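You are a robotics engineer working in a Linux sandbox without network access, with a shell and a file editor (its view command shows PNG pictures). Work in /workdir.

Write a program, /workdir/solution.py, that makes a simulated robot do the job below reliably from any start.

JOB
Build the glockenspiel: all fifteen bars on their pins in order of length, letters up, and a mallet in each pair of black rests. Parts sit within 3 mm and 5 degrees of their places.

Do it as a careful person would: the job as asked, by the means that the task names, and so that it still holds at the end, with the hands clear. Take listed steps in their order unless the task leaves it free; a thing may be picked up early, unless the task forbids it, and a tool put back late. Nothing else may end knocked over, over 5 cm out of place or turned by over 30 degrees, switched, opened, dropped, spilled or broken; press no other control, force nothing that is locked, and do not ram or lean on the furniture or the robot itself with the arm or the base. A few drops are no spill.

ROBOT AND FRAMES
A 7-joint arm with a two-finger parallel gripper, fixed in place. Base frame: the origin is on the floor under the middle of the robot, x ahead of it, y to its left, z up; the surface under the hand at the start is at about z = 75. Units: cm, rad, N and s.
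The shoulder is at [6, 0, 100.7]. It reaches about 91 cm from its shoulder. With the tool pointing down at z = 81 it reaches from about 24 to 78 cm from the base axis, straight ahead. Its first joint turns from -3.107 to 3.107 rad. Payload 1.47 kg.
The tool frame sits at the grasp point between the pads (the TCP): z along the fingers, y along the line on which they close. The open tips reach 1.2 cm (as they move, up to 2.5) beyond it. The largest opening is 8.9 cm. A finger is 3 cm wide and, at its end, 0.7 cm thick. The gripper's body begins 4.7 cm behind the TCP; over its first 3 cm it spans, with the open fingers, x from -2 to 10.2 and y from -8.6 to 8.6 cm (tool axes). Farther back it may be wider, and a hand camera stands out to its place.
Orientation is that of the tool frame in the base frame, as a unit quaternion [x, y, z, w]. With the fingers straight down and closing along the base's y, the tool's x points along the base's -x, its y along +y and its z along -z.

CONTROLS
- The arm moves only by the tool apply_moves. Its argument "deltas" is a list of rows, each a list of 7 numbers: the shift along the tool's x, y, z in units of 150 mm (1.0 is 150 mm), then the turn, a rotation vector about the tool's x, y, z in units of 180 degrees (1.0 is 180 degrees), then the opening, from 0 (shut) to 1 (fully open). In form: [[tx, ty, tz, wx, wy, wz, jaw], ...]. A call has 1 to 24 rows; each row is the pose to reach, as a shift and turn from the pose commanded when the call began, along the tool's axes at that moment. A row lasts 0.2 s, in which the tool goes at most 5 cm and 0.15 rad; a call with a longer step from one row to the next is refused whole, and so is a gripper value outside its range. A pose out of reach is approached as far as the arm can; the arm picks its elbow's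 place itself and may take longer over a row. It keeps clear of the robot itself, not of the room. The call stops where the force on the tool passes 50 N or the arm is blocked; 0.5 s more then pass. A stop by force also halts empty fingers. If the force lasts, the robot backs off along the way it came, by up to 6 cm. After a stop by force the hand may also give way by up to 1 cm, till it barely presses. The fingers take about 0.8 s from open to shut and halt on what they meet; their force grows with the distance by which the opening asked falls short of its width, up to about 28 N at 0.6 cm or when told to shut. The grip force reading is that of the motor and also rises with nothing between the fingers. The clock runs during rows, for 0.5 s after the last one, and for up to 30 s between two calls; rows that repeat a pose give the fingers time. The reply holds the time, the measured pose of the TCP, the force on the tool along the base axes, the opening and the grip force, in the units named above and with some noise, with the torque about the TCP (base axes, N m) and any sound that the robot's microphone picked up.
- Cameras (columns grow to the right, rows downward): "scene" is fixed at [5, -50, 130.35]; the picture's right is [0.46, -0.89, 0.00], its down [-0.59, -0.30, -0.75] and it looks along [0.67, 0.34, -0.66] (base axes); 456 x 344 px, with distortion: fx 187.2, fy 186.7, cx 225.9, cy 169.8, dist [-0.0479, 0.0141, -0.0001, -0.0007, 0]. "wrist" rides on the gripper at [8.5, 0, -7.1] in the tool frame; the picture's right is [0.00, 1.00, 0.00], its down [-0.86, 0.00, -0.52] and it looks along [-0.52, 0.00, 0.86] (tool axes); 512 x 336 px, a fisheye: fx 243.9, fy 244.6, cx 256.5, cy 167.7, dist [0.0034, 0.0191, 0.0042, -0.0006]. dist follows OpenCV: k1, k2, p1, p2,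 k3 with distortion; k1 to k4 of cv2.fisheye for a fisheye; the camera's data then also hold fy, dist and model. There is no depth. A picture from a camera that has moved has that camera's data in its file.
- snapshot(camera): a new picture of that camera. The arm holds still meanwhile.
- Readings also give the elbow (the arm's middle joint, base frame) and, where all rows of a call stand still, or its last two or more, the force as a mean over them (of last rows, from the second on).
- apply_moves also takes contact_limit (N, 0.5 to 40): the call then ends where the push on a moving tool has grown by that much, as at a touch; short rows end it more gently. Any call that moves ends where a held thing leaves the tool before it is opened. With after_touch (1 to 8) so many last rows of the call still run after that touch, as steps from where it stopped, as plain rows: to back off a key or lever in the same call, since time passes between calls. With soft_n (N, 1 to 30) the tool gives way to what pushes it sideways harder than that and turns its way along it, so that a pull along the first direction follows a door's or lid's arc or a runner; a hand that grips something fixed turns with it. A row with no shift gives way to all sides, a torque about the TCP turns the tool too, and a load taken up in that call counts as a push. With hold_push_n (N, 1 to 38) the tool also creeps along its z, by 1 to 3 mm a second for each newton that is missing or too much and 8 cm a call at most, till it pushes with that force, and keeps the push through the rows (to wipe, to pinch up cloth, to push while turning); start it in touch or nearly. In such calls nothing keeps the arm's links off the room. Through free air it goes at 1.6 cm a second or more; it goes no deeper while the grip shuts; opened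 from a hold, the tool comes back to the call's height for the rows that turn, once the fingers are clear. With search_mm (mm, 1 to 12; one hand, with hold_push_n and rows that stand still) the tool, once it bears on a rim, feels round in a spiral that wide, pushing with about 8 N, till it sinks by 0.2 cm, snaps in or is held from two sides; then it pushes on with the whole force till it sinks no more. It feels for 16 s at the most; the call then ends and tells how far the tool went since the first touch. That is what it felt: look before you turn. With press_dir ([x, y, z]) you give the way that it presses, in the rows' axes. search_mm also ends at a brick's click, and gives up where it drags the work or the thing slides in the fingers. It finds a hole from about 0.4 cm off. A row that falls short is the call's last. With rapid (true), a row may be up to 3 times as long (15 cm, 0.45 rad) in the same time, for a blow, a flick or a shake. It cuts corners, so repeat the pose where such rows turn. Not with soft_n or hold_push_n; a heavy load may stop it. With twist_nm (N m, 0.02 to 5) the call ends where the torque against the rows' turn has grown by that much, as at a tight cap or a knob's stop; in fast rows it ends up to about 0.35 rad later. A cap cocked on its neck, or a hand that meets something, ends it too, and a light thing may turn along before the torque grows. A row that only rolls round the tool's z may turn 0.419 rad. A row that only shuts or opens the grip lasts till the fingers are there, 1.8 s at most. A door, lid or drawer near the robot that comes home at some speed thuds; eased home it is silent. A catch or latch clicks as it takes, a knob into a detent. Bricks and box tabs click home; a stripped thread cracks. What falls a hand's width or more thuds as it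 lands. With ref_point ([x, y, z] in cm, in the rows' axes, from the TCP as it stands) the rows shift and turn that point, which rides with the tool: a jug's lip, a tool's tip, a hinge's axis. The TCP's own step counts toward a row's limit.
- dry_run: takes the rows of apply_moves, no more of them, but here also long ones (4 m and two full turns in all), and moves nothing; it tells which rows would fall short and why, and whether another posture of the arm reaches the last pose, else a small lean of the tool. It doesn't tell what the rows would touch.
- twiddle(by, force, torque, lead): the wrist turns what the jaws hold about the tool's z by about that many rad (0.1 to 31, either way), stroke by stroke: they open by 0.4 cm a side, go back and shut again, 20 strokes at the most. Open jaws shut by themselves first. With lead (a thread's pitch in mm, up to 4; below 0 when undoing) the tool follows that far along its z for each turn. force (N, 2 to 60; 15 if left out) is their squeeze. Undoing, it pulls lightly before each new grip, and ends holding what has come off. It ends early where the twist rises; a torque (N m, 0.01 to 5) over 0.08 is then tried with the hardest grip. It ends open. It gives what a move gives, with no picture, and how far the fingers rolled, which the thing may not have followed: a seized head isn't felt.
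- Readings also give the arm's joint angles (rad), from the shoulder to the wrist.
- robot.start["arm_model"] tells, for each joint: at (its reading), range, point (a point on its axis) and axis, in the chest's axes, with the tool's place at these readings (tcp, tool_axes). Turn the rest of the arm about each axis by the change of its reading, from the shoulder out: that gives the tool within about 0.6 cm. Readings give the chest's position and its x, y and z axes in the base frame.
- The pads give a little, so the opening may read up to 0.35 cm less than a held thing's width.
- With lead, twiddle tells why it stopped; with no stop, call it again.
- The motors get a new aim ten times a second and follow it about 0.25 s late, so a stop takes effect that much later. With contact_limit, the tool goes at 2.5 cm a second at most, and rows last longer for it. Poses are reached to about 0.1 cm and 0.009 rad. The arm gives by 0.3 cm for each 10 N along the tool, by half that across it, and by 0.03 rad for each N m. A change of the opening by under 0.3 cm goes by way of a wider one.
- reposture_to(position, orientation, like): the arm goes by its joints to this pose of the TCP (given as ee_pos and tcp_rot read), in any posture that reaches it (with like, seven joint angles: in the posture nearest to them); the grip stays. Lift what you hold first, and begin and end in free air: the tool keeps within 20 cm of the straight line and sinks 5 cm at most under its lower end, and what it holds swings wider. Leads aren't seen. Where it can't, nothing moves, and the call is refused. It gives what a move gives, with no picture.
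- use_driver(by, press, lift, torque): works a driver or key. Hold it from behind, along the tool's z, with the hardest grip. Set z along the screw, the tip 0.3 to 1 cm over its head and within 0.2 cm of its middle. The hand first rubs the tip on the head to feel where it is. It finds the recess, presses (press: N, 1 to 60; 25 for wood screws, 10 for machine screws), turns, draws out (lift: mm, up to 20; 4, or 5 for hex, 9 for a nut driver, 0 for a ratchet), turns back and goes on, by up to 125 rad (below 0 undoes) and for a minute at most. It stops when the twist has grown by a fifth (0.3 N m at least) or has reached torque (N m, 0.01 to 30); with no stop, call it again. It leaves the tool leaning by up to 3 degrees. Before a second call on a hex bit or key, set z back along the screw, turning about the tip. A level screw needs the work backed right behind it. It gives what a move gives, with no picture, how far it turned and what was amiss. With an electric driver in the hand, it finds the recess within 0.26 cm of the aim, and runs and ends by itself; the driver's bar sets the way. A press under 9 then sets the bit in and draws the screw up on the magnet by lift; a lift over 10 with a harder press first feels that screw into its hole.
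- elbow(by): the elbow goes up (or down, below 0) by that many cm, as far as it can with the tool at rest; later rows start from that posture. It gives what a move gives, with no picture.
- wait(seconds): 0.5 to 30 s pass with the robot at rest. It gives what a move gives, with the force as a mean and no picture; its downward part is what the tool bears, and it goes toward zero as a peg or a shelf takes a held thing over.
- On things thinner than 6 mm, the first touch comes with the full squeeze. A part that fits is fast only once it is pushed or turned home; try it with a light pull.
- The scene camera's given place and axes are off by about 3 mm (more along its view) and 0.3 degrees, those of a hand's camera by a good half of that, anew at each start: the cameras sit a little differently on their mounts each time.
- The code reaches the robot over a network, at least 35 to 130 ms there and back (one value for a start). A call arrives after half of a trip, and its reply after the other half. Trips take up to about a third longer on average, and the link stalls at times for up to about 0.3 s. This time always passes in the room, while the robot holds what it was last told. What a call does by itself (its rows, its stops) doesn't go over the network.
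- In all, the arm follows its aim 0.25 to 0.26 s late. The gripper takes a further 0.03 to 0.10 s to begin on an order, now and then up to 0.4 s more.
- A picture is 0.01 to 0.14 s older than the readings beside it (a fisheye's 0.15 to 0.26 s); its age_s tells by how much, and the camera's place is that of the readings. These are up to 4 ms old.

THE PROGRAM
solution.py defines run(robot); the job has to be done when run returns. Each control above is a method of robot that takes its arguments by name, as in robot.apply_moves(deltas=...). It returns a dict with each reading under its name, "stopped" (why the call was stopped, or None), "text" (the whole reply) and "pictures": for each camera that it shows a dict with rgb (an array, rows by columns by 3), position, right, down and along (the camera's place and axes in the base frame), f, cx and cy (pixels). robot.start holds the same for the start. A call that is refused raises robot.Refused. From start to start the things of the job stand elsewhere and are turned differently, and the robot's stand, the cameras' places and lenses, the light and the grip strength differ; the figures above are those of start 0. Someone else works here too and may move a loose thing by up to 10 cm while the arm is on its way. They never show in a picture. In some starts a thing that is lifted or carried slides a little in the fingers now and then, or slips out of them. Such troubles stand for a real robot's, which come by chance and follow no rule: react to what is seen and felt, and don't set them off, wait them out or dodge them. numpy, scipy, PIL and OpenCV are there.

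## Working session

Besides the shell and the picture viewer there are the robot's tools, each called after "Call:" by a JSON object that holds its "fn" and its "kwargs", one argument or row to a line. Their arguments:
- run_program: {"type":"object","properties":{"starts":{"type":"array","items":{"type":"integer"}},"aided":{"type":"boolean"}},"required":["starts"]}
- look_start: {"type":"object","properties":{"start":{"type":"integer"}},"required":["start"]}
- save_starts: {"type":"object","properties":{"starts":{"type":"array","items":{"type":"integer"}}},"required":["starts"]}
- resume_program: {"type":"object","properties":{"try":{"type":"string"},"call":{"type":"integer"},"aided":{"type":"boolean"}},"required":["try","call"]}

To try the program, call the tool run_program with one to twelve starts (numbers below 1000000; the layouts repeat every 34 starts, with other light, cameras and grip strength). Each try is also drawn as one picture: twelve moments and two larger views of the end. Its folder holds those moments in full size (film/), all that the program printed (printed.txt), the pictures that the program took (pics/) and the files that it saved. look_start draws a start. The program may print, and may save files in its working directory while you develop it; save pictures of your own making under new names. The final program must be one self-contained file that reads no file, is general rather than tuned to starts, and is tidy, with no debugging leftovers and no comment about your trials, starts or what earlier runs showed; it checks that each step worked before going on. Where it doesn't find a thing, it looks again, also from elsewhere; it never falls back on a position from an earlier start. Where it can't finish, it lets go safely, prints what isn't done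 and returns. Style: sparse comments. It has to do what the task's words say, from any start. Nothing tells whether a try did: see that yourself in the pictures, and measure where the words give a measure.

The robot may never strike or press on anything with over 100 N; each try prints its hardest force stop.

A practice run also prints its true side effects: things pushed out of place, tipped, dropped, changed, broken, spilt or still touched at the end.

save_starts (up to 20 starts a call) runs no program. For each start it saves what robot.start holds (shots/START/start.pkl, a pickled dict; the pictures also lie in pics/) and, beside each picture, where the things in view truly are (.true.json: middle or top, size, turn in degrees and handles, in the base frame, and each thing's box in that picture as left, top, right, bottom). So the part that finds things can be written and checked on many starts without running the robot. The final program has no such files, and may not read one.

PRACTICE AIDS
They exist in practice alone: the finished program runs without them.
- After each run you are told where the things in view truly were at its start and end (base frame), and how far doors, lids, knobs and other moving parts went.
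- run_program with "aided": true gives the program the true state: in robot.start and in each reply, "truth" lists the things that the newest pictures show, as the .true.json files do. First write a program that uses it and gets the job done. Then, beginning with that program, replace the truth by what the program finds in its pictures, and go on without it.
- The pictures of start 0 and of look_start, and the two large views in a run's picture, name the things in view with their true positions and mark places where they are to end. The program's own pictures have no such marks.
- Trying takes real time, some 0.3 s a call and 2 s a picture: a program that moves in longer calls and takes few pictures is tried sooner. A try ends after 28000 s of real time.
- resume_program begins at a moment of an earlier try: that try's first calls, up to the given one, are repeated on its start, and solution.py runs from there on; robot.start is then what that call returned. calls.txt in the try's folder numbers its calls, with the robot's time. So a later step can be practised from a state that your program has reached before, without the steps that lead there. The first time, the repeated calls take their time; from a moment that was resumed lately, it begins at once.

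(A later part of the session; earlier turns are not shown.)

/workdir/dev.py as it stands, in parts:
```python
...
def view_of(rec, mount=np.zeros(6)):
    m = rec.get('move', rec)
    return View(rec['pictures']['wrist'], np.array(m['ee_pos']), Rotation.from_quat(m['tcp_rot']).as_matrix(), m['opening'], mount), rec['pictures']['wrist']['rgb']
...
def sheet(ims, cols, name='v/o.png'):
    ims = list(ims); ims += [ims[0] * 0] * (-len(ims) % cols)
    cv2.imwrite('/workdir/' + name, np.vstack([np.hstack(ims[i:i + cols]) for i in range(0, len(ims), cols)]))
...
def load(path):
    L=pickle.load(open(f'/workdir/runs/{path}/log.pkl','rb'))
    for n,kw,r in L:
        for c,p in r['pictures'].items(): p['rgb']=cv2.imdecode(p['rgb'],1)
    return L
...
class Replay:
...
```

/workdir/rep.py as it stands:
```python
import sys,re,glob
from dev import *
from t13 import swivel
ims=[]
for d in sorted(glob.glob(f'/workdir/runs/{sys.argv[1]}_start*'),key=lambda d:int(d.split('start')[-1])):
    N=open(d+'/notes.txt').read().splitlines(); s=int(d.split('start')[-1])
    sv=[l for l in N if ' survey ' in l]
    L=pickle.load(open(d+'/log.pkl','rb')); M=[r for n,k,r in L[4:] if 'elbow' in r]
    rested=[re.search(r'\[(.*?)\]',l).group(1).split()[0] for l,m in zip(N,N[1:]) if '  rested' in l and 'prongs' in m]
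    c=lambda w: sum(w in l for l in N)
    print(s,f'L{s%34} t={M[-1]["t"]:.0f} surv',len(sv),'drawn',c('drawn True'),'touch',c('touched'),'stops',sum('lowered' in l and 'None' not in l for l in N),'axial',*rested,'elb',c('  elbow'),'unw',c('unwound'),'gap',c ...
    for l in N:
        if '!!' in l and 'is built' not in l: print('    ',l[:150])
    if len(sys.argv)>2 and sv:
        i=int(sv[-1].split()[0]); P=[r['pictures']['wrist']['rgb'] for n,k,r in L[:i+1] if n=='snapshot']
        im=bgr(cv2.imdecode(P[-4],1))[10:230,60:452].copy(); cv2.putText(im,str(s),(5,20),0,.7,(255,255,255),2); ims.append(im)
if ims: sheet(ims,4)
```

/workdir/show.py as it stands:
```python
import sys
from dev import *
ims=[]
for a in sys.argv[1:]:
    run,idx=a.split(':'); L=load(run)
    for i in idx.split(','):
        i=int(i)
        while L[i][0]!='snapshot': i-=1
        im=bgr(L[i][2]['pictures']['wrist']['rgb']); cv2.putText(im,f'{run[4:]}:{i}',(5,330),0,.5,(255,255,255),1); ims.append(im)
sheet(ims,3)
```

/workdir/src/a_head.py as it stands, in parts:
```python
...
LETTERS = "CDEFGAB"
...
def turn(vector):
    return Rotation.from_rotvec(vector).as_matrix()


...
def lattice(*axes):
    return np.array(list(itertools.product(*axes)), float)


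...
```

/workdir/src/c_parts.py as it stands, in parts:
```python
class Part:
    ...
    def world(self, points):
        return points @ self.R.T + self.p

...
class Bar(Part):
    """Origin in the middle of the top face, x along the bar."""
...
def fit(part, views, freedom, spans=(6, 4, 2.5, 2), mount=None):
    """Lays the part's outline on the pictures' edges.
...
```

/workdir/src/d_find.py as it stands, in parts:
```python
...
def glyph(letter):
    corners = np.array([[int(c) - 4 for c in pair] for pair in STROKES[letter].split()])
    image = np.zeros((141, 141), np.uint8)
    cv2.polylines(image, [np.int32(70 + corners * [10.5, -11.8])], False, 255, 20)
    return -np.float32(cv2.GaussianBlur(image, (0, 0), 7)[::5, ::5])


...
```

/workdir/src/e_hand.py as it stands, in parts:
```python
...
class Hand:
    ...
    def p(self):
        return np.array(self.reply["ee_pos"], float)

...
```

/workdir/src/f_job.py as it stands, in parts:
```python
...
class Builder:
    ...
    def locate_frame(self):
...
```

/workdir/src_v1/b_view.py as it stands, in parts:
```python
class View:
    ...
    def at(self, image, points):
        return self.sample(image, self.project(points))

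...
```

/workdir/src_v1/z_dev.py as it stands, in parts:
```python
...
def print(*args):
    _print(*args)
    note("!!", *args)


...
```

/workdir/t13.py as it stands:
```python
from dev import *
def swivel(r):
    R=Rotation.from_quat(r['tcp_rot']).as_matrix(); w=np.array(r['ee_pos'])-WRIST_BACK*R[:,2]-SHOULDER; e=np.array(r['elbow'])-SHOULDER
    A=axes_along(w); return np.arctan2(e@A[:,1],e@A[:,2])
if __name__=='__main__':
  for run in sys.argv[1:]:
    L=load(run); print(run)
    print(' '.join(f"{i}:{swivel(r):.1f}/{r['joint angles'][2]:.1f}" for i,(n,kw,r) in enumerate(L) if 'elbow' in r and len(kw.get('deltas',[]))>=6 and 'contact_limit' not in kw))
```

Call:
{"fn": "run_program", "kwargs": {
  "starts": [71,42,46,47,52,53]
}}

```text
start 71: the program ran to its end; ended at 456 s after 286 calls; force stops 0; side effects: none; picture: runs/014_start71/film.png
truly, at the start (base frame, cm): glockenspiel frame middle [35.8, 33.0, 78.5], turned -90.0 degrees; chime bar middle [34.1, 8.0, 77.2], turned -93.0 degrees; chime bar middle [34.1, 68.2, 77.2], turned -88.0 degrees; chime bar middle [34.1, -7.3, 77.2], turned -90.0 degrees; chime bar middle [34.1, 58.0, 77.2], turned -92.0 degrees; chime bar middle [34.1, 2.9, 77.2], turned -87.0 degrees; chime bar middle [34.1, 73.3, 77.2], turned -89.0 degrees; chime bar middle [34.1, -2.2, 77.2], turned -91.0 degrees; chime bar middle [34.1, 63.1, 77.2], turned -93.0 degrees; chime bar middle [48.6, -2.2, 77.2], turned -88.0 degrees; chime bar middle [48.6, 73.3, 77.2], turned -90.0 degrees; chime bar middle [48.6, 2.9, 77.2], turned -92.0 degrees; chime bar middle [48.6, 58.0, 77.2], turned -87.0 degrees; chime bar middle [48.6, -7.3, 77.2], turned -89.0 degrees; chime bar middle [48.6, 68.2, 77.2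], turned -91.0 degrees; chime bar middle [48.6, 8.0, 77.2], turned -93.0 degrees
truly, at the end (base frame, cm): glockenspiel frame middle [35.8, 33.0, 78.5], turned -90.0 degrees; chime bar middle [36.3, 50.1, 79.8], turned -90.0 degrees; chime bar middle [36.3, 47.7, 79.8], turned -90.0 degrees; chime bar middle [36.3, 45.3, 79.8], turned -90.0 degrees; chime bar middle [36.4, 42.8, 79.8], turned -89.0 degrees; chime bar middle [36.4, 40.4, 79.8], turned -90.0 degrees; chime bar middle [36.2, 37.9, 79.8], turned -90.0 degrees; chime bar middle [36.4, 35.4, 79.8], turned -89.0 degrees; chime bar middle [36.3, 33.0, 79.8], turned -90.0 degrees; chime bar middle [36.3, 30.6, 79.8], turned -90.0 degrees; chime bar middle [36.3, 28.1, 79.8], turned -90.0 degrees; chime bar middle [36.4, 25.6, 79.8], turned -90.0 degrees; chime bar middle [36.3, 23.2, 79.8], turned -90.0 degrees; chime bar middle [36.3, 20.8, 79.8], turned -90.0 degrees; chime bar middle [36.4, 18.3, 79.8], turned -89.0 degrees; chime bar middle [36.4, 15.8, 79.8], turned -90.0 degrees
The glockenspiel is built.

start 42: the program ran to its end; ended at 432 s after 282 calls; force stops 0; side effects: none; picture: runs/014_start42/film.png
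truly, at the start (base frame, cm): glockenspiel frame middle [45.8, 18.0, 78.5], turned -90.0 degrees; chime bar middle [44.1, -7.0, 77.2], turned -93.0 degrees; chime bar middle [44.1, 53.2, 77.2], turned -88.0 degrees; chime bar middle [44.1, -22.3, 77.2], turned -90.0 degrees; chime bar middle [44.1, 43.0, 77.2], turned -92.0 degrees; chime bar middle [44.1, -12.1, 77.2], turned -87.0 degrees; chime bar middle [44.1, 58.3, 77.2], turned -89.0 degrees; chime bar middle [44.1, -17.2, 77.2], turned -91.0 degrees; chime bar middle [44.1, 48.1, 77.2], turned -93.0 degrees; chime bar middle [58.6, -17.2, 77.2], turned -88.0 degrees; chime bar middle [58.6, 58.3, 77.2], turned -90.0 degrees; chime bar middle [58.6, -12.1, 77.2], turned -92.0 degrees; chime bar middle [58.6, 43.0, 77.2], turned -87.0 degrees; chime bar middle [58.6, -22.3, 77.2], turned -89.0 degrees; chime bar middle [58.6, 53.2, 77.2], turned -91.0 degrees; chime bar middle [58.6, -7.0, 77.2], turned -93.0 degrees
truly, at the end (base frame, cm): glockenspiel frame middle [45.8, 18.0, 78.5], turned -90.0 degrees; chime bar middle [46.3, 35.1, 79.8], turned -90.0 degrees; chime bar middle [46.3, 32.7, 79.8], turned -90.0 degrees; chime bar middle [46.4, 30.3, 79.8], turned -90.0 degrees; chime bar middle [46.4, 27.8, 79.8], turned -90.0 degrees; chime bar middle [46.3, 25.3, 79.8], turned -90.0 degrees; chime bar middle [46.4, 22.8, 79.8], turned -90.0 degrees; chime bar middle [46.4, 20.4, 79.8], turned -90.0 degrees; chime bar middle [46.3, 17.9, 79.8], turned -90.0 degrees; chime bar middle [46.3, 15.5, 79.8], turned -90.0 degrees; chime bar middle [46.4, 13.1, 79.8], turned -90.0 degrees; chime bar middle [46.4, 10.6, 79.8], turned -91.0 degrees; chime bar middle [46.3, 8.1, 79.8], turned -90.0 degrees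; chime bar middle [46.4, 5.7, 79.8], turned -90.0 degrees; chime bar middle [46.3, 3.3, 79.8], turned -90.0 degrees; chime bar middle [46.4, 0.8, 79.8], turned -90.0 degrees
Setback: stopped in row 8: the held thing left the tool; the commanded pose is now the measured one
The glockenspiel is built.

start 46: the program ran to its end; ended at 381 s after 246 calls; force stops 0; side effects: none; picture: runs/014_start46/film.png
truly, at the start (base frame, cm): glockenspiel frame middle [40.8, 18.0, 78.5], turned -90.0 degrees; chime bar middle [39.1, -7.0, 77.2], turned -93.0 degrees; chime bar middle [39.1, 53.2, 77.2], turned -88.0 degrees; chime bar middle [39.1, -22.3, 77.2], turned -90.0 degrees; chime bar middle [39.1, 43.0, 77.2], turned -92.0 degrees; chime bar middle [39.1, -12.1, 77.2], turned -87.0 degrees; chime bar middle [39.1, 58.3, 77.2], turned -89.0 degrees; chime bar middle [39.1, -17.2, 77.2], turned -91.0 degrees; chime bar middle [39.1, 48.1, 77.2], turned -93.0 degrees; chime bar middle [53.6, -17.2, 77.2], turned -88.0 degrees; chime bar middle [53.6, 58.3, 77.2], turned -90.0 degrees; chime bar middle [53.6, -12.1, 77.2], turned -92.0 degrees; chime bar middle [53.6, 43.0, 77.2], turned -87.0 degrees; chime bar middle [53.6, -22.3, 77.2], turned -89.0 degrees; chime bar middle [53.6, 53.2, 77.2], turned -91.0 degrees; chime bar middle [53.6, -7.0, 77.2], turned -93.0 degrees
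truly, at the end (base frame, cm): glockenspiel frame middle [40.8, 18.0, 78.5], turned -90.0 degrees; chime bar middle [41.3, 35.1, 79.8], turned -90.0 degrees; chime bar middle [41.2, 32.6, 79.8], turned -90.0 degrees; chime bar middle [41.3, 30.2, 79.8], turned -90.0 degrees; chime bar middle [41.4, 27.8, 79.8], turned -90.0 degrees; chime bar middle [41.4, 25.4, 79.8], turned -90.0 degrees; chime bar middle [41.3, 22.9, 79.8], turned -90.0 degrees; chime bar middle [41.4, 20.4, 79.8], turned -90.0 degrees; chime bar middle [41.3, 18.0, 79.8], turned -90.0 degrees; chime bar middle [41.3, 15.5, 79.8], turned -90.0 degrees; chime bar middle [41.3, 13.2, 79.8], turned -90.0 degrees; chime bar middle [41.4, 10.6, 79.8], turned -90.0 degrees; chime bar middle [41.3, 8.2, 79.8], turned -90.0 degrees; chime bar middle [41.3, 5.8, 79.8], turned -90.0 degrees; chime bar middle [41.2, 3.3, 79.8], turned -91.0 degrees; chime bar middle [41.3, 0.9, 79.8], turned -91.0 degrees
The glockenspiel is built.

start 47: the program ran to its end; ended at 484 s after 319 calls; force stops 0; side effects: none; picture: runs/014_start47/film.png
truly, at the start (base frame, cm): glockenspiel frame middle [35.8, 23.0, 78.5], turned -90.0 degrees; chime bar middle [34.1, -2.0, 77.2], turned -93.0 degrees; chime bar middle [34.1, 58.2, 77.2], turned -88.0 degrees; chime bar middle [34.1, -17.3, 77.2], turned -90.0 degrees; chime bar middle [34.1, 48.0, 77.2], turned -92.0 degrees; chime bar middle [34.1, -7.1, 77.2], turned -87.0 degrees; chime bar middle [34.1, 63.3, 77.2], turned -89.0 degrees; chime bar middle [34.1, -12.2, 77.2], turned -91.0 degrees; chime bar middle [34.1, 53.1, 77.2], turned -93.0 degrees; chime bar middle [48.6, -12.2, 77.2], turned -88.0 degrees; chime bar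 middle [48.6, 63.3, 77.2], turned -90.0 degrees; chime bar middle [48.6, -7.1, 77.2], turned -92.0 degrees; chime bar middle [48.6, 48.0, 77.2], turned -87.0 degrees; chime bar middle [48.6, -17.3, 77.2], turned -89.0 degrees; chime bar middle [48.6, 58.2, 77.2], turned -91.0 degrees; chime bar middle [48.6, -2.0, 77.2], turned -93.0 degrees
truly, at the end (base frame, cm): glockenspiel frame middle [35.8, 23.0, 78.5], turned -90.0 degrees; chime bar middle [36.3, 40.1, 79.8], turned -90.0 degrees; chime bar middle [36.3, 37.7, 79.8], turned -90.0 degrees; chime bar middle [36.3, 35.2, 79.8], turned -90.0 degrees; chime bar middle [36.3, 32.8, 79.8], turned -90.0 degrees; chime bar middle [36.3, 30.3, 79.8], turned -90.0 degrees; chime bar middle [36.4, 27.8, 79.8], turned -90.0 degrees; chime bar middle [36.4, 25.4, 79.8], turned -90.0 degrees; chime bar middle [36.3, 22.9, 79.8], turned -90.0 degrees; chime bar middle [36.4, 20.6, 79.8], turned -90.0 degrees; chime bar middle [36.3, 18.1, 79.8], turned -89.0 degrees; chime bar middle [36.4, 15.6, 79.8], turned -89.0 degrees; chime bar middle [36.3, 13.2, 79.8], turned -90.0 degrees; chime bar middle [36.4, 10.7, 79.8], turned -90.0 degrees; chime bar middle [36.2, 8.3, 79.8], turned -90.0 degrees; chime bar middle [36.3, 5.8, 79.8], turned -90.0 degrees
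Setback: a bar is not down on its pins
Setback: a bar's letter cannot be read
Setback: a bar's letter cannot be read
The glockenspiel is built.

start 52: the program ran to its end; ended at 403 s after 256 calls; force stops 0; side effects: none; picture: runs/014_start52/film.png
truly, at the start (base frame, cm): glockenspiel frame middle [35.7, 27.9, 78.5], turned -90.0 degrees; chime bar middle [34.0, 2.9, 77.2], turned -93.0 degrees; chime bar middle [34.1, 63.1, 77.2], turned -88.0 degrees; chime bar middle [34.0, -12.4, 77.2], turned -90.0 degrees; chime bar middle [34.1, 52.9, 77.2], turned -92.0 degrees; chime bar middle [34.0, -2.2, 77.2], turned -87.0 degrees; chime bar middle [34.1, 68.2, 77.2], turned -89.0 degrees; chime bar middle [34.0, -7.3, 77.2], turned -91.0 degrees; chime bar middle [34.1, 58.0, 77.2], turned -93.0 degrees; chime bar middle [48.5, -7.3, 77.2], turned -88.0 degrees; chime bar middle [48.6, 68.2, 77.2], turned -90.0 degrees; chime bar middle [48.5, -2.2, 77.2], turned -92.0 degrees; chime bar middle [48.6, 52.9, 77.2], turned -87.0 degrees; chime bar middle [48.5, -12.4, 77.2], turned -89.0 degrees; chime bar middle [48.6, 63.1, 77.2], turned -91.0 degrees; chime bar middle [48.5, 2.9, 77.2], turned -93.0 degrees
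truly, at the end (base frame, cm): glockenspiel frame middle [35.7, 27.9, 78.5], turned -90.0 degrees; chime bar middle [36.3, 45.0, 79.8], turned -90.0 degrees; chime bar middle [36.3, 42.5, 79.8], turned -90.0 degrees; chime bar middle [36.3, 40.1, 79.8], turned -90.0 degrees; chime bar middle [36.3, 37.8, 79.8], turned -90.0 degrees; chime bar middle [36.3, 35.2, 79.8], turned -90.0 degrees; chime bar middle [36.2, 32.8, 79.8], turned -89.0 degrees; chime bar middle [36.3, 30.3, 79.8], turned -90.0 degrees; chime bar middle [36.2, 27.8, 79.8], turned -90.0 degrees; chime bar middle [36.3, 25.4, 79.8], turned -90.0 degrees; chime bar middle [36.3, 23.0, 79.8], turned -90.0 degrees; chime bar middle [36.3, 20.5, 79.8], turned -90.0 degrees; chime bar middle [36.2, 18.0, 79.8], turned -90.0 degrees; chime bar middle [36.3, 15.7, 79.8], turned -90.0 degrees; chime bar middle [36.2, 13.1, 79.8], turned -90.0 degrees; chime bar middle [36.2, 10.7, 79.8], turned -90.0 degrees
The glockenspiel is built.

start 53: the program ran to its end; ended at 404 s after 260 calls; force stops 0; side effects: none; picture: runs/014_start53/film.png
truly, at the start (base frame, cm): glockenspiel frame middle [40.8, 28.0, 78.5], turned -90.0 degrees; chime bar middle [39.1, 3.0, 77.2], turned -93.0 degrees; chime bar middle [39.1, 63.2, 77.2], turned -88.0 degrees; chime bar middle [39.1, -12.3, 77.2], turned -90.0 degrees; chime bar middle [39.1, 53.0, 77.2], turned -92.0 degrees; chime bar middle [39.1, -2.1, 77.2], turned -87.0 degrees; chime bar middle [39.1, 68.3, 77.2], turned -89.0 degrees; chime bar middle [39.1, -7.2, 77.2], turned -91.0 degrees; chime bar middle [39.1, 58.1, 77.2], turned -93.0 degrees; chime bar middle [53.6, -7.2, 77.2], turned -88.0 degrees; chime bar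 middle [53.6, 68.3, 77.2], turned -90.0 degrees; chime bar middle [53.6, -2.1, 77.2], turned -92.0 degrees; chime bar middle [53.6, 53.0, 77.2], turned -87.0 degrees; chime bar middle [53.6, -12.3, 77.2], turned -89.0 degrees; chime bar middle [53.6, 63.2, 77.2], turned -91.0 degrees; chime bar middle [53.6, 3.0, 77.2], turned -93.0 degrees
truly, at the end (base frame, cm): glockenspiel frame middle [40.8, 28.0, 78.5], turned -90.0 degrees; chime bar middle [41.3, 45.1, 79.8], turned -90.0 degrees; chime bar middle [41.3, 42.8, 79.8], turned -90.0 degrees; chime bar middle [41.4, 40.2, 79.8], turned -90.0 degrees; chime bar middle [41.3, 37.7, 79.8], turned -90.0 degrees; chime bar middle [41.4, 35.4, 79.8], turned -90.0 degrees; chime bar middle [41.4, 32.9, 79.8], turned -90.0 degrees; chime bar middle [41.4, 30.4, 79.8], turned -90.0 degrees; chime bar middle [41.4, 28.0, 79.8], turned -90.0 degrees; chime bar middle [41.3, 25.6, 79.8], turned -89.0 degrees; chime bar middle [41.4, 23.1, 79.8], turned -90.0 degrees; chime bar middle [41.3, 20.7, 79.8], turned -90.0 degrees; chime bar middle [41.4, 18.2, 79.8], turned -90.0 degrees; chime bar middle [41.4, 15.8, 79.8], turned -90.0 degrees; chime bar middle [41.3, 13.3, 79.8], turned -90.0 degrees; chime bar middle [41.4, 10.9, 79.8], turned -90.0 degrees
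The glockenspiel is built.
```

```bash
cd /workdir; python rep.py 014 x; grep -n -B12 -A12 "not down on its pins" runs/014_start47/notes.txt | cut -c1-220; grep -n -B4 -A3 "cannot be read" runs/014_start47/notes.txt | cut -c1-220; grep -n -E "nudged|choices|touched" runs/014_start71/notes.txt | cut -c1-200
```

```text
42 L8 t=432 surv 3 drawn 1 touch 0 stops 2 axial -0.03 0.03 elb 0 unw 4 gap 3 swiv 0.5
       86 !! Setback: stopped in row 8: the held thing left the tool; the commanded pose is now the measured one
46 L12 t=381 surv 2 drawn 1 touch 0 stops 0 axial 0.09 -0.07 elb 0 unw 1 gap 0 swiv 0.8
47 L13 t=484 surv 5 drawn 1 touch 0 stops 0 axial 0.02 -0.02 elb 0 unw 6 gap 0 swiv 0.9
       96 !! Setback: a bar is not down on its pins
      173 !! Setback: a bar's letter cannot be read
      233 !! Setback: a bar's letter cannot be read
52 L18 t=403 surv 2 drawn 2 touch 0 stops 1 axial -0.04 -0.06 elb 0 unw 3 gap 0 swiv 1.0
53 L19 t=404 surv 2 drawn 3 touch 0 stops 1 axial 0.04 0.06 elb 0 unw 2 gap 0 swiv 1.3
71 L3 t=456 surv 2 drawn 4 touch 0 stops 2 axial -0.02 -0.04 elb 0 unw 4 gap 0 swiv 1.2
44-  81   frame [-0.08 -0.02  0.  ] [0.98 0.97]
45-  81   correction [0.02 0.01 0.14] [-0.   -0.01  0.  ] [-0.11 -0.02 -0.01]
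46-  82   lowered [-0.06 -0.    0.17] None [-0.1, -0.3, -0.8]
47-  85   seat 7.00 [-0.01 -0.04  0.16] [1.   1.   1.   0.83]
48-  87   inspect [34.15 -7.15 77.72] [ 0.11 -0.    0.19] 4.20 [1.   1.   1.   0.71]
49-  87 bar 4.00 0.73 [34.08 -7.15 77.66] 0.05 [1.   1.   1.   0.67] 135.00
50-  90   gripped 2.00 [-0.02 -0.05  0.  ]
51-  92   in hand 0.88 [ 0.02 -0.    1.72] [0.02 0.03 1.85] [1.   1.   1.   0.75] 0.00 0.00
52-  92   frame [ 0.03 -0.02  0.  ] [0.95 0.83]
53-  92   correction [0.02 0.01 0.13] [0. 0. 0.] [-0.07 -0.02  0.1 ]
54-  93   lowered [ 0.01 -0.03  0.74] None [0.1, 1.1, 0.8]
55-  96   seat 4.00 [ 0.02 -0.    0.2 ] [1.   1.   1.   0.83]
56:  96 !! Setback: a bar is not down on its pins
57- 102   unwound [-0.02  0.02  0.01] [0.866, -0.199, 0.031, 2.08, 0.009, 1.258, -0.01]
58- 114   seat 0 [-0.   -0.07  0.15] [1.   1.   1.   0.95]
59- 114   seat 3 [-0.01  0.06  0.12] [1.   1.   1.   0.94]
60- 114   seat 4 [-0.02 -0.05  0.07] [1.   1.   1.   0.93]
61- 114   seat 7 [-0.05 -0.05  0.18] [1. 1. 1. 1.]
62- 114   seat 11 [ 0.   -0.05  0.16] [1.   1.   1.   0.94]
63- 114   seat 14 [ 0.   -0.07  0.15] [1.   1.   1.   0.96]
64- 114   rested [ 0.43 -0.36  0.2 ] [0.15 0.3 ]
65- 114   rested [-0.11  0.31  0.21] [0.11 0.19]
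66- 114   rested [0.14 0.53 0.07] [0.14 0.23]
67- 114   rested [ 0.02 -0.52  0.06] [0.15 0.16]
68- 114 survey [36.29 22.95 75.71] [0.88 0.98] [0, 3, 4, 7, 11, 14] {} [ 9.79  1.04  6.1  12.85  7.86  1.87  4.8   8.86 11.9 ] [(array([49.31, 32.98, 77.42]), array([13.01, 10.03,  1.71])), (array([55.99, 12.37, 75.95]),
108- 168   lowered [0.01 0.06 0.75] None [-0.2, 0.8, -0.5]
109- 171   seat 8.00 [0.05 0.05 0.15] [1.   1.   1.   0.83]
110- 173   inspect [ 34.13 -17.34  77.71] [ 0.1  -0.05  0.12] 2.38 [1.   1.   1.   0.71]
111- 173 bar 3.00 0.87 [ 34.27 -17.34  77.86] -0.00 [1.   1.   1.   0.88] 267.20
112: 173 !! Setback: a bar's letter cannot be read
113- 189   seat 0 [-0.02 -0.03  0.11] [0.98 1.   1.   0.92]
114- 189   seat 1 [-0.03 -0.09  0.13] [1.  1.  1.  0.9]
115- 189   seat 3 [-0.02  0.08  0.13] [0.99 1.   1.   0.92]
--
155- 228   lowered [-0.    0.02  0.62] None [-0.3, 0.0, 0.1]
156- 231   seat 12.00 [0.05 0.   0.15] [1.   1.   1.   0.88]
157- 233   inspect [ 34.18 -17.33  77.8 ] [ 0.11 -0.08  0.14] 2.32 [1.   1.   1.   0.71]
158- 233 bar 3.00 0.69 [ 34.33 -17.32  77.99] -0.00 [1.   1.   1.   0.62] 360.70
159: 233 !! Setback: a bar's letter cannot be read
160- 239   unwound [-0.02 -0.02 -0.03] [-0.389, -0.195, -0.01, 2.077, -0.002, 1.264, 0.0]
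161- 251   seat 0 [-0.03 -0.05  0.11] [0.96 1.   1.   0.92]
162- 251   seat 1 [-0.06 -0.11  0.13] [1.   1.   1.   0.95]
151: 235   choices [((7.0, 0.0), 0.0), ((6.0, 0.0), 0.01), ((8.2, 0.0), 0.02)]
160: 250   choices [((5.0, 0.3), 0.4), ((6.0, 0.3), 0.42), ((7.0, 0.3), 0.42)]
161: 253   nudged -1 [2.58 0.02 0.41] stopped in row 5: the force on the tool changed by as much as was asked; the commanded pose now lies on the row's line, as far along as the tool got
164: 261   choices [((7.0, 0.0), 0.0), ((6.0, 0.0), 0.01), ((8.2, 0.0), 0.01)]
```

View /workdir/v/o.png

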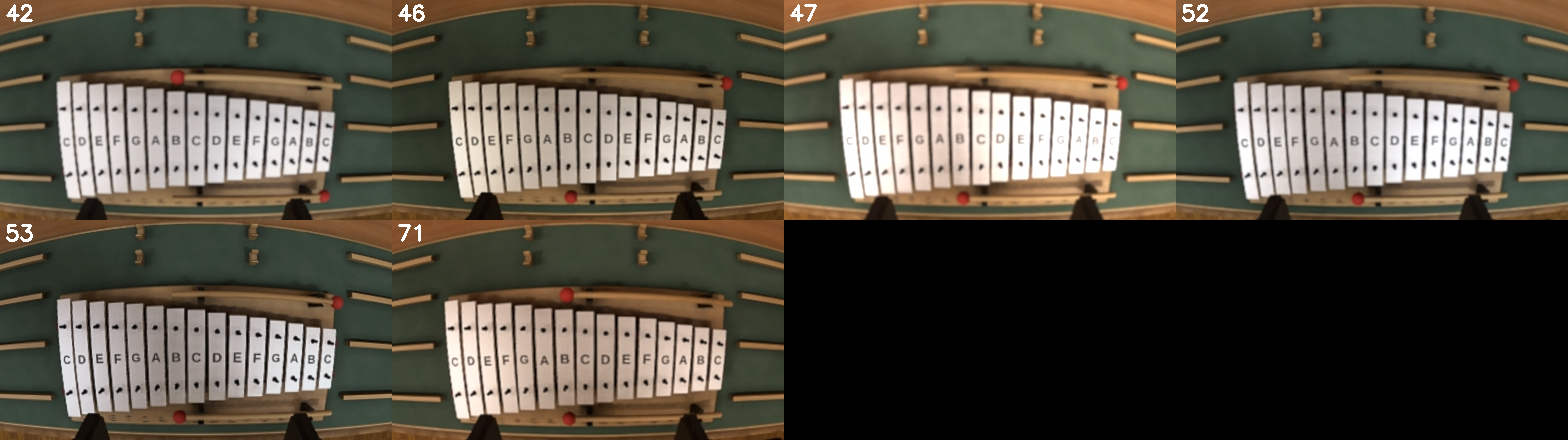

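```bash
cd /workdir; python show.py 014_start47:96,173,233; cat dev.py; grep -E " bar | frame \[3" runs/014_start47/notes.txt | cut -c1-160; head -3 runs/014_start47/notes.txt
```

```text
import json, pickle, glob, os, sys, numpy as np, cv2
def build(parts=None):
    return ''.join(open(f).read() for f in sorted(glob.glob('/workdir/src/[a-y]_*.py')))
exec(compile(build(), 'built', 'exec'))
np.set_printoptions(precision=3, suppress=True, linewidth=200)
def view_of(rec, mount=np.zeros(6)):
    m = rec.get('move', rec)
    return View(rec['pictures']['wrist'], np.array(m['ee_pos']), Rotation.from_quat(m['tcp_rot']).as_matrix(), m['opening'], mount), rec['pictures']['wrist']['rgb']
def draw(view, rgb, parts, k=2, mask=True):
    im = cv2.resize(np.ascontiguousarray(rgb[:, :, ::-1]), None, fx=k, fy=k, interpolation=cv2.INTER_CUBIC)
    if mask:
        m = cv2.resize(view.clear, None, fx=k, fy=k) < 0.5
        im[m] = im[m] * 0.7 + np.array([60, 0, 0])
    for p in parts:
        px, n, w, off, g, sh = view.edges(p, 2)
        for q, o, ww, s in zip(px - off[:, None] * n, off, w, sh):
            if s: cv2.circle(im, tuple(int(round((z + .5) * k - .5)) for z in q), 1, (0, 255, 0) if ww > .15 and abs(o) < 1.3 else (0, 0, 255), -1)
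    return im
def sheet(ims, cols, name='v/o.png'):
    ims = list(ims); ims += [ims[0] * 0] * (-len(ims) % cols)
    cv2.imwrite('/workdir/' + name, np.vstack([np.hstack(ims[i:i + cols]) for i in range(0, len(ims), cols)]))
def ypr(R): return np.degrees(Rotation.from_matrix(R).as_euler('ZYX'))
def load(path):
    L=pickle.load(open(f'/workdir/runs/{path}/log.pkl','rb'))
    for n,kw,r in L:
        for c,p in r['pictures'].items(): p['rgb']=cv2.imdecode(p['rgb'],1)
    return L
def views_of(L, mount=np.zeros(6), only=None):
    out=[]; last=None
    for i,(n,kw,r) in enumerate(L):
        if 'ee_pos' in r: last=r
        if 'wrist' in r['pictures'] and (only is None or i in only):
            v=View(r['pictures']['wrist'], np.array(last['ee_pos']), Rotation.from_quat(last['tcp_rot']).as_matrix(), last['opening'], mount)
            v.rgb=r['pictures']['wrist']['rgb']; v.i=i; v.truth=r.get('truth'); out.append(v)
    return out
def bgr(rgb): return np.ascontiguousarray(rgb[:,:,::-1])
def classes(v):
    im=v.metal[...,None]*[255,255,255]+v.wood[...,None]*[60,150,200]+v.mat[...,None]*[0,120,0]+v.felt[...,None]*[160,0,160]+v.black[...,None]*[160,0,0]+v.red[...,None]*[0,0,255]
    return (np.clip(im,0,255)*(0.3+0.7*v.clear[...,None])).astype(np.uint8)
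S12=[0, 1, 2, 4, 5, 6, 9, 10, 14, 16, 17, 19]
S10=[1, 2, 4, 5, 7, 9, 11, 15, 16, 17]
def truth_of(V):
    T={}
    for v in V:
        for t in v.truth or []: T[(t['name'],tuple(t['size']) if t['name']!='mallet' else round(t['centre'][0]))]=t
    return list(T.values())
def calib(V):
    mount=np.zeros(6)
    sc,F=find_frame(V[1:3],np.array([30,10.]),60,np.radians(np.arange(0,360,4)))
    F=fit(F,V[1:3],[1,1,0,0,0,.05,0]); F=fit(F,V[3:8],[1,1,.3,0,0,.1,0],spans=(12,8,6,4,2.5,2),mount=mount)
    for v in V: v.remount(mount)
    return F,mount
class Replay:
    class Refused(Exception): pass
    class End(BaseException): pass
    def __init__(s, L, stop=None): s.L=L; s.i=0; s.start=L[0][2]; s.stop=stop or len(L)-1
    def __getattr__(s, name):
        def call(**kw):
            s.i+=1
            if s.i>s.stop or s.L[s.i][0]!=name: raise Replay.End(f'{s.i} {name}')
            return s.L[s.i][2]
        return call
_look=Hand.look
def _look2(self):
    v=_look(self); r=self.robot
    if isinstance(r,Replay): v.rgb=r.L[r.i][2]['pictures']['wrist']['rgb']; v.i=r.i; r.__dict__.setdefault('views',[]).append(v)
    return v
Hand.look=_look2
def replay(path, stop=None, show=lambda i,t: False):
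    r=Replay(load(path),stop); b=Builder(r)
    def nt(*a):
        t=" ".join(f"{x:.2f}" if isinstance(x,(float,np.floating)) else str(x) for x in a)
        if show(r.i,t): print(r.i,t)
    globals()['note']=nt
    try: b.build()
    except Replay.End as e: print('replay ended',e)
    return b,r.views
def mount_of(path):
    L=load(path); r=Replay(L); b=Builder(r); globals()['note']=lambda *a:None
    b.locate_frame(); return L,b
  16 frame [36.27 22.94 75.71] [-0.13 -0.07 -0.01 -0.   -0.   -0.  ] [0.95 0.99]
  32 bar 3.00 0.91 [34.1  47.95 77.62] -0.04 [1.   1.   1.   0.83] 49.80
  43 bar 0.00 0.92 [34.06 -2.07 77.62] -0.05 [1. 1. 1. 1.] 66.60
  54 bar 11.00 0.86 [48.63 47.95 77.65] 0.05 [1. 1. 1. 1.] 83.80
  65 bar 14.00 0.89 [48.62 -2.07 77.63] -0.05 [1.   1.   1.   0.96] 100.70
  76 bar 7.00 0.94 [34.11 53.04 77.67] -0.05 [1.   1.   1.   0.79] 117.90
  87 bar 4.00 0.73 [34.08 -7.15 77.66] 0.05 [1.   1.   1.   0.67] 135.00
  96 !! Setback: a bar is not down on its pins
 118 bar 10.00 0.91 [48.57 -7.14 77.58] -0.04 [1. 1. 1. 1.] 179.70
 129 bar 1.00 0.96 [34.11 58.14 77.66] 0.03 [1.   1.   1.   0.75] 196.80
 140 bar 6.00 0.89 [ 34.09 -12.25  77.6 ] -0.02 [1. 1. 1. 1.] 214.40
 151 bar 13.00 0.93 [48.65 58.15 77.66] -0.02 [1. 1. 1. 1.] 231.80
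 162 bar 8.00 0.95 [ 48.59 -12.26  77.62] 0.03 [1. 1. 1. 1.] 249.40
 173 bar 3.00 0.87 [ 34.27 -17.34  77.86] -0.00 [1.   1.   1.   0.88] 267.20
 191 bar 5.00 0.96 [34.08 63.22 77.61] 0.01 [1.   1.   1.   0.88] 288.40
 205 bar 9.00 0.96 [48.6  63.25 77.55] -0.00 [1.   1.   1.   0.79] 312.10
 211 bar 9.00 0.93 [48.59 61.29 77.65] -0.01 [1.   1.   1.   0.96] 325.40
 222 bar 12.00 0.92 [ 48.62 -17.36  77.69] 0.02 [1.   1.   1.   0.75] 343.90
 233 bar 3.00 0.69 [ 34.33 -17.32  77.99] -0.00 [1.   1.   1.   0.62] 360.70
 254 bar 2.00 0.88 [ 34.09 -17.36  77.61] -0.00 [1.   1.   1.   0.96] 388.80
   2   unwound [ 0.07 -0.01 -0.05] [0.37, -0.195, -0.033, 2.079, -0.009, 1.258, 0.007]
  16 frame [36.27 22.94 75.71] [-0.13 -0.07 -0.01 -0.   -0.   -0.  ] [0.95 0.99]
  30   rested [ 0.28 -0.36  0.21] [0.11 0.34]
```

View /workdir/v/o.png

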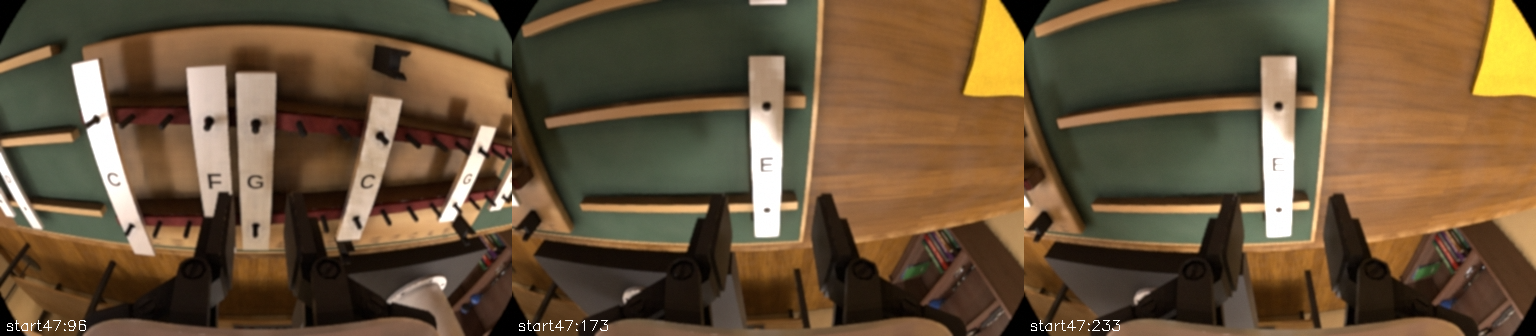

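```bash
cd /workdir; cat > t16.py <<'E'
# collect all close views of loose bars, with the prior that inspect had
from dev import *
import dev,re
out=[]
for d in sorted(glob.glob('runs/01[2-9]_start*')):
    name=d.split('/')[1]; N=open(d+'/notes.txt').read().splitlines()
    L=load(name)
    r=Replay(L); b=Builder(r); dev.note=lambda *a:None
    try: b.locate_frame()
    except BaseException as e: print(name,'fail',e); continue
    for l,m in zip(N,N[1:]):
        if '  inspect' in l and ' bar ' in m:
            i=int(l.split()[0]); a=[np.array(x.split(),float) for x in re.findall(r'\[(.*?)\]',l)]
            n=float(m.split()[2]); h=float(re.search(r'\] (\S+) \[',m).group(1))
            last=[x for _,_,x in L[:i] if 'ee_pos' in x][-1]
            out.append(dict(run=name,i=i,pic=L[i][2]['pictures']['wrist'],move={k:last[k] for k in('ee_pos','tcp_rot','opening')},mount=b.hand.mount.copy(),p=a[0],d=a[1],note=n,head=h,frame=b.frame.p.copy(),fn=float(l.split(']')[2].split()[0])))
    print(name,len(out),b.frame.p[2])
pickle.dump(out,open('insp.pkl','wb'))
E
python t16.py
```

```text
012_start36 fail 2 reposture_to
012_start38 fail 2 reposture_to
012_start41 fail 2 reposture_to
012_start51 fail 2 reposture_to
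013_start35 15 75.74076712786395
013_start37 35 75.80385988187639
013_start39 52 75.79799777693668Traceback (most recent call last):
  File "/workdir/t16.py", line 14, in <module>
    n=float(m.split()[2]); h=float(re.search(r'\] (\S+) \[',m).group(1))
ValueError: could not convert string to float: 'Setback:'
```

```bash
cd /workdir; sed -i "s/if '  inspect' in l and ' bar ' in m:/if '  inspect' in l and m.split()[1]=='bar':/" t16.py; python t16.py
cat > t17.py <<'E'
from dev import *
D=pickle.load(open('insp.pkl','rb'))
# true notes from the rack position
def true_note(e):
    x,y=e['p'][:2]-e['frame'][:2]
    T={(0,-25):0,(0,35.2):1,(0,-40.3):2,(0,25):3,(0,-30.1):4,(0,40.3):5,(0,-35.2):6,(0,30.1):7,(1,-35.2):8,(1,40.3):9,(1,-30.1):10,(1,25):11,(1,-40.3):12,(1,35.2):13,(1,-25):14}
    for (r,yy),n in T.items():
        if abs(x-(-2.2+14.5*r))<1 and abs(y-yy)<1: return n
    return int(e['note'])
for e in D:
    e['true']=true_note(e)
    v,rgb=view_of({'pictures':{'wrist':e['pic']},'move':e['move']},e['mount']); e['v']=v
    e['bar']=fit(Bar(e['p'],turn(e['head']*Z),e['fn']),[v],[.3,.3,.3,.01,.01,.05,.5],(4,2.5,2))
if __name__=='__main__':
    rows=[]
    steps=np.arange(-16,17)*-0.05
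    mean={}
    for e in D:
        v,bar=e['v'],e['bar']
        patch=v.at(v.light,bar.world(lattice(steps,steps,(0,)))).reshape(33,33)
        sc={(l,f):cv2.matchTemplate(patch,np.rot90(glyph(l),2*f).copy(),cv2.TM_CCOEFF_NORMED).max() for l in LETTERS for f in (0,1)}
        t=(LETTERS[e['true']%7],0)
        other=max((k for k in sc if k!=t),key=sc.get)
        rows.append((sc[t]-sc[other],e['run'],e['i'],t,other,sc[t],bar.note-e['true'],bar.p[2]-77.5,e['d'][2],patch))
    rows.sort(key=lambda r:r[0])
    for r in rows[:24]: print(*[f'{x:.2f}' if isinstance(x,(float,np.floating)) else x for x in r[:-1]])
    dn=np.array([r[6] for r in rows]); print('note err',dn.mean(),dn.std(),np.sort(dn)[[0,1,2,-3,-2,-1]])
    ims=[cv2.resize(np.uint8(np.clip(r[-1],0,255)),None,fx=4,fy=4) for r in rows[:24]]
    ims+=[cv2.resize(np.uint8(255+np.pad(glyph(l),2)),None,fx=4,fy=4) for l in LETTERS]
    sheet(ims,8)
E
python t17.py
```

```text
012_start36 fail 2 reposture_to
012_start38 fail 2 reposture_to
012_start41 fail 2 reposture_to
012_start51 fail 2 reposture_to
013_start35 15 75.74076712786395
013_start37 35 75.80385988187639
013_start39 52 75.79799777693668
013_start40 71 75.76822463569509
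013_start43 86 75.73600825399559
013_start44 104 75.68104593221034
013_start45 122 75.74441148737746
013_start48 138 75.79947583753606
013_start49 156 75.80288078505436
013_start50 175 75.82970298790896
014_start42 192 75.83577293672339
014_start46 208 75.81729987819892
014_start47 226 75.70891757051626
014_start52 243 75.71965993429886
014_start53 261 75.87207463109391
014_start71 280 75.6922935793919
-0.13 014_start42 228 ('B', 0) ('E', 0) 0.84 -3.64 0.28 0.16
-0.04 014_start47 233 ('E', 0) ('F', 0) 0.65 0.42 0.32 0.14
-0.03 014_start47 173 ('E', 0) ('F', 0) 0.84 0.45 0.27 0.12
-0.03 014_start47 87 ('G', 0) ('D', 1) 0.73 0.26 0.27 0.19
-0.01 013_start45 92 ('G', 0) ('D', 1) 0.83 0.15 0.23 0.20
-0.00 013_start39 91 ('G', 0) ('D', 1) 0.86 0.25 0.36 0.29
-0.00 013_start50 65 ('G', 0) ('D', 1) 0.87 0.17 0.17 0.15
-0.00 013_start40 65 ('G', 0) ('D', 1) 0.86 0.23 0.17 0.19
-0.00 013_start45 56 ('G', 0) ('D', 1) 0.86 0.34 0.26 0.24
0.00 014_start52 87 ('G', 0) ('D', 1) 0.86 0.13 0.14 0.11
0.00 013_start43 71 ('G', 0) ('D', 1) 0.85 0.24 0.19 0.14
0.00 014_start42 71 ('G', 0) ('D', 1) 0.87 0.15 0.24 0.21
0.00 013_start43 84 ('G', 0) ('D', 1) 0.87 0.26 0.20 0.26
0.00 014_start47 54 ('G', 0) ('D', 1) 0.86 0.32 0.24 0.26
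0.01 013_start44 54 ('G', 0) ('D', 1) 0.87 0.23 0.09 0.13
0.01 014_start52 54 ('G', 0) ('D', 1) 0.87 0.28 0.19 0.13
0.01 013_start48 78 ('G', 0) ('D', 1) 0.87 0.07 0.04 0.00
0.01 014_start47 254 ('E', 0) ('F', 0) 0.88 0.47 0.23 0.06
0.01 013_start40 76 ('G', 0) ('D', 1) 0.85 0.11 0.14 0.06
0.01 013_start35 54 ('G', 0) ('D', 1) 0.86 0.25 0.18 0.20
0.01 014_start46 76 ('G', 0) ('D', 1) 0.86 0.09 0.10 0.01
0.02 014_start53 65 ('G', 0) ('D', 1) 0.88 0.14 0.21 0.13
0.02 013_start37 87 ('G', 0) ('D', 1) 0.87 -0.07 -0.04 -0.10
0.02 013_start50 76 ('G', 0) ('D', 1) 0.86 0.12 0.19 0.05
note err 0.19140501530110904 0.28449137451939055 [-3.643 -0.088 -0.069  0.782  0.89   0.902]
```

View /workdir/v/o.png

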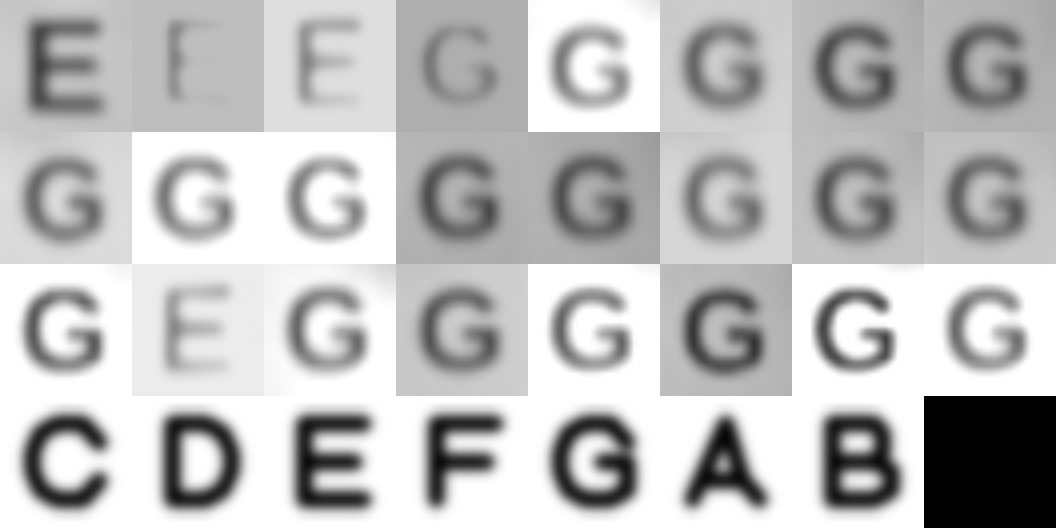

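```bash
cd /workdir; cat > t18.py <<'E'
from t17 import *
from scipy.ndimage import shift as nshift
D=[e for e in D if abs(e['bar'].note-e['true'])<2]
steps=np.arange(-16,17)*-0.05
M={l:[] for l in LETTERS}
for e in D:
    v=e['v']; b=e['bar']
    b=fit(Bar(b.p,b.R,e['true']),[v],[.3,.3,.3,.01,.02,.03,0],(4,3,2))
    patch=v.at(v.shine,b.world(lattice(steps,steps,(0,)))).reshape(33,33)
    M[LETTERS[e['true']%7]].append((patch-patch.mean())/patch.std())
mean={l:np.mean(M[l],0) for l in LETTERS}
pickle.dump(mean,open('mean.pkl','wb'))
ims=[cv2.resize(cv2.normalize(mean[l],None,0,255,cv2.NORM_MINMAX).astype(np.uint8),None,fx=6,fy=6,interpolation=cv2.INTER_CUBIC) for l in LETTERS]
ims+=[cv2.resize(np.uint8(255+np.pad(glyph(l),2)),None,fx=6,fy=6,interpolation=cv2.INTER_CUBIC) for l in LETTERS]
sheet(ims,7)
E
python t18.py
```

```text
(no output)
```

View /workdir/v/o.png

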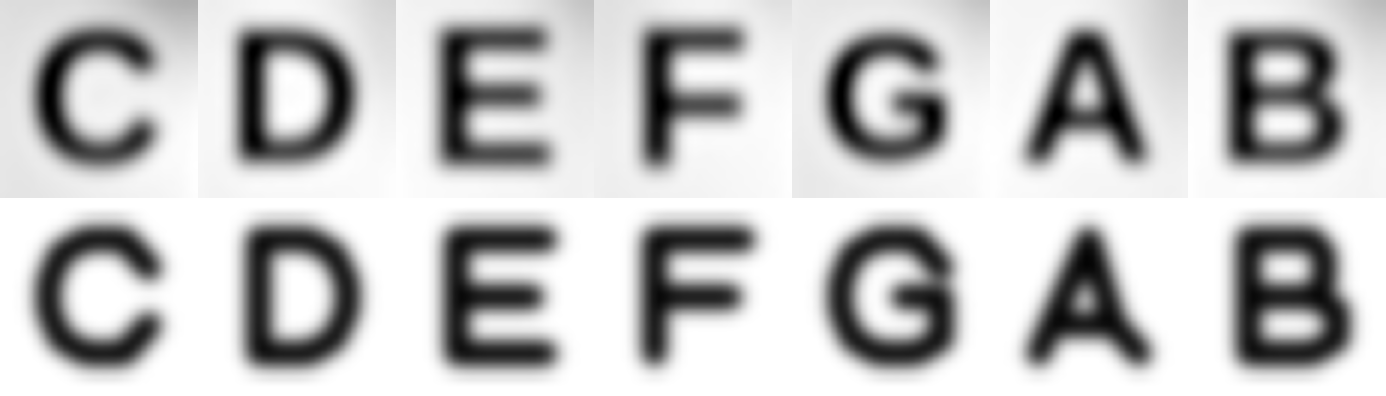

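```bash
cd /workdir; cat > t19.py <<'E'
from dev import *
mean=pickle.load(open('mean.pkl','rb'))
# paths in patch pixels (0.05 cm), y up
P={"C":[(8,5),(5,8),(0,10),(-5,8),(-8,3),(-8,-3),(-5,-8),(0,-10),(5,-8),(8,-5)],
"D":[(-8,-10),(-8,10),(1,10),(6,7),(8,0),(6,-7),(1,-10),(-8,-10)],
"E":[(7,10),(-7,10),(-7,0),(6,0),(-7,0),(-7,-10),(7,-10)],
"F":[(7,10),(-6,10),(-6,-1),(6,-1),(-6,-1),(-6,-10)],
"G":[(6,6),(2,9),(-3,9),(-7,5),(-8,0),(-7,-5),(-3,-9),(3,-9),(8,-6),(8,-1),(2,-1)],
"A":[(-8,-10),(0,10),(8,-10),(6,-4),(-6,-4)],
"B":[(2,0),(-7,0),(-7,10),(3,10),(6,6),(2,0),(8,-4),(4,-10),(-7,-10),(-7,0)]}
def g2(path,pen=(19,13),blur=6):
    image=np.zeros((141,141),np.uint8)
    cv2.polylines(image,[np.int32(70+np.array(path)*[5,-5])],False,255)
    image=cv2.dilate(image,cv2.getStructuringElement(cv2.MORPH_ELLIPSE,pen))
    return -np.float32(cv2.GaussianBlur(image,(0,0),blur)[::5,::5])
def sc(l,path,**k): return cv2.matchTemplate(mean[l][2:-2,2:-2].astype(np.float32),g2(path,**k),cv2.TM_CCOEFF_NORMED).max()
pen=(19,13); blur=6
for it in range(3):
    for l in LETTERS:
        path=P[l]
        for rep in range(4):
            for q in list(dict.fromkeys(path)):
                best=max(([(p if p!=q else (q[0]+dx,q[1]+dy)) for p in path] for dx in (0,-1,1) for dy in (0,-1,1)),key=lambda p:sc(l,p,pen=pen,blur=blur))
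                path=best
        P[l]=path
    pen,blur=max((((a,b),c) for a in range(15,29,2) for b in range(9,23,2) for c in (5,6,7,8)),key=lambda k:sum(sc(l,P[l],pen=k[0],blur=k[1]) for l in LETTERS))
    print(pen,blur,[round(float(sc(l,P[l],pen=pen,blur=blur)),3) for l in LETTERS])
for l in LETTERS: print(l,P[l])
ims=[cv2.resize(cv2.normalize(mean[l],None,0,255,cv2.NORM_MINMAX).astype(np.uint8),None,fx=4,fy=4,interpolation=cv2.INTER_CUBIC) for l in LETTERS]
ims+=[cv2.resize(np.uint8(255+np.pad(g2(P[l],pen,blur),2)),None,fx=4,fy=4,interpolation=cv2.INTER_CUBIC) for l in LETTERS]
sheet(ims,7); pickle.dump((P,pen,blur),open('paths.pkl','wb'))
E
python t19.py
```

```text
(17, 13) 8 [0.985, 0.992, 0.988, 0.995, 0.991, 0.977, 0.984]
(15, 11) 8 [0.985, 0.992, 0.99, 0.994, 0.992, 0.979, 0.986]
(15, 11) 8 [0.985, 0.992, 0.99, 0.994, 0.992, 0.979, 0.986]
C [(7, 6), (6, 9), (-2, 10), (-6, 8), (-8, 4), (-8, -4), (-6, -7), (0, -10), (5, -8), (8, -5)]
D [(-7, -9), (-8, 10), (3, 9), (6, 7), (8, 0), (6, -5), (3, -8), (-7, -9)]
E [(8, 10), (-7, 10), (-7, 1), (6, 0), (-7, 1), (-7, -9), (8, -9)]
F [(7, 10), (-6, 10), (-6, -1), (7, -1), (-6, -1), (-6, -10)]
G [(6, 6), (3, 9), (-4, 9), (-8, 5), (-9, -2), (-7, -5), (-6, -7), (1, -9), (7, -6), (7, 0), (2, -1)]
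A [(-9, -9), (0, 11), (8, -9), (4, -3), (-6, -4)]
B [(3, 1), (-8, 0), (-7, 10), (5, 9), (7, 5), (3, 1), (8, -4), (5, -9), (-7, -9), (-8, 0)]
```

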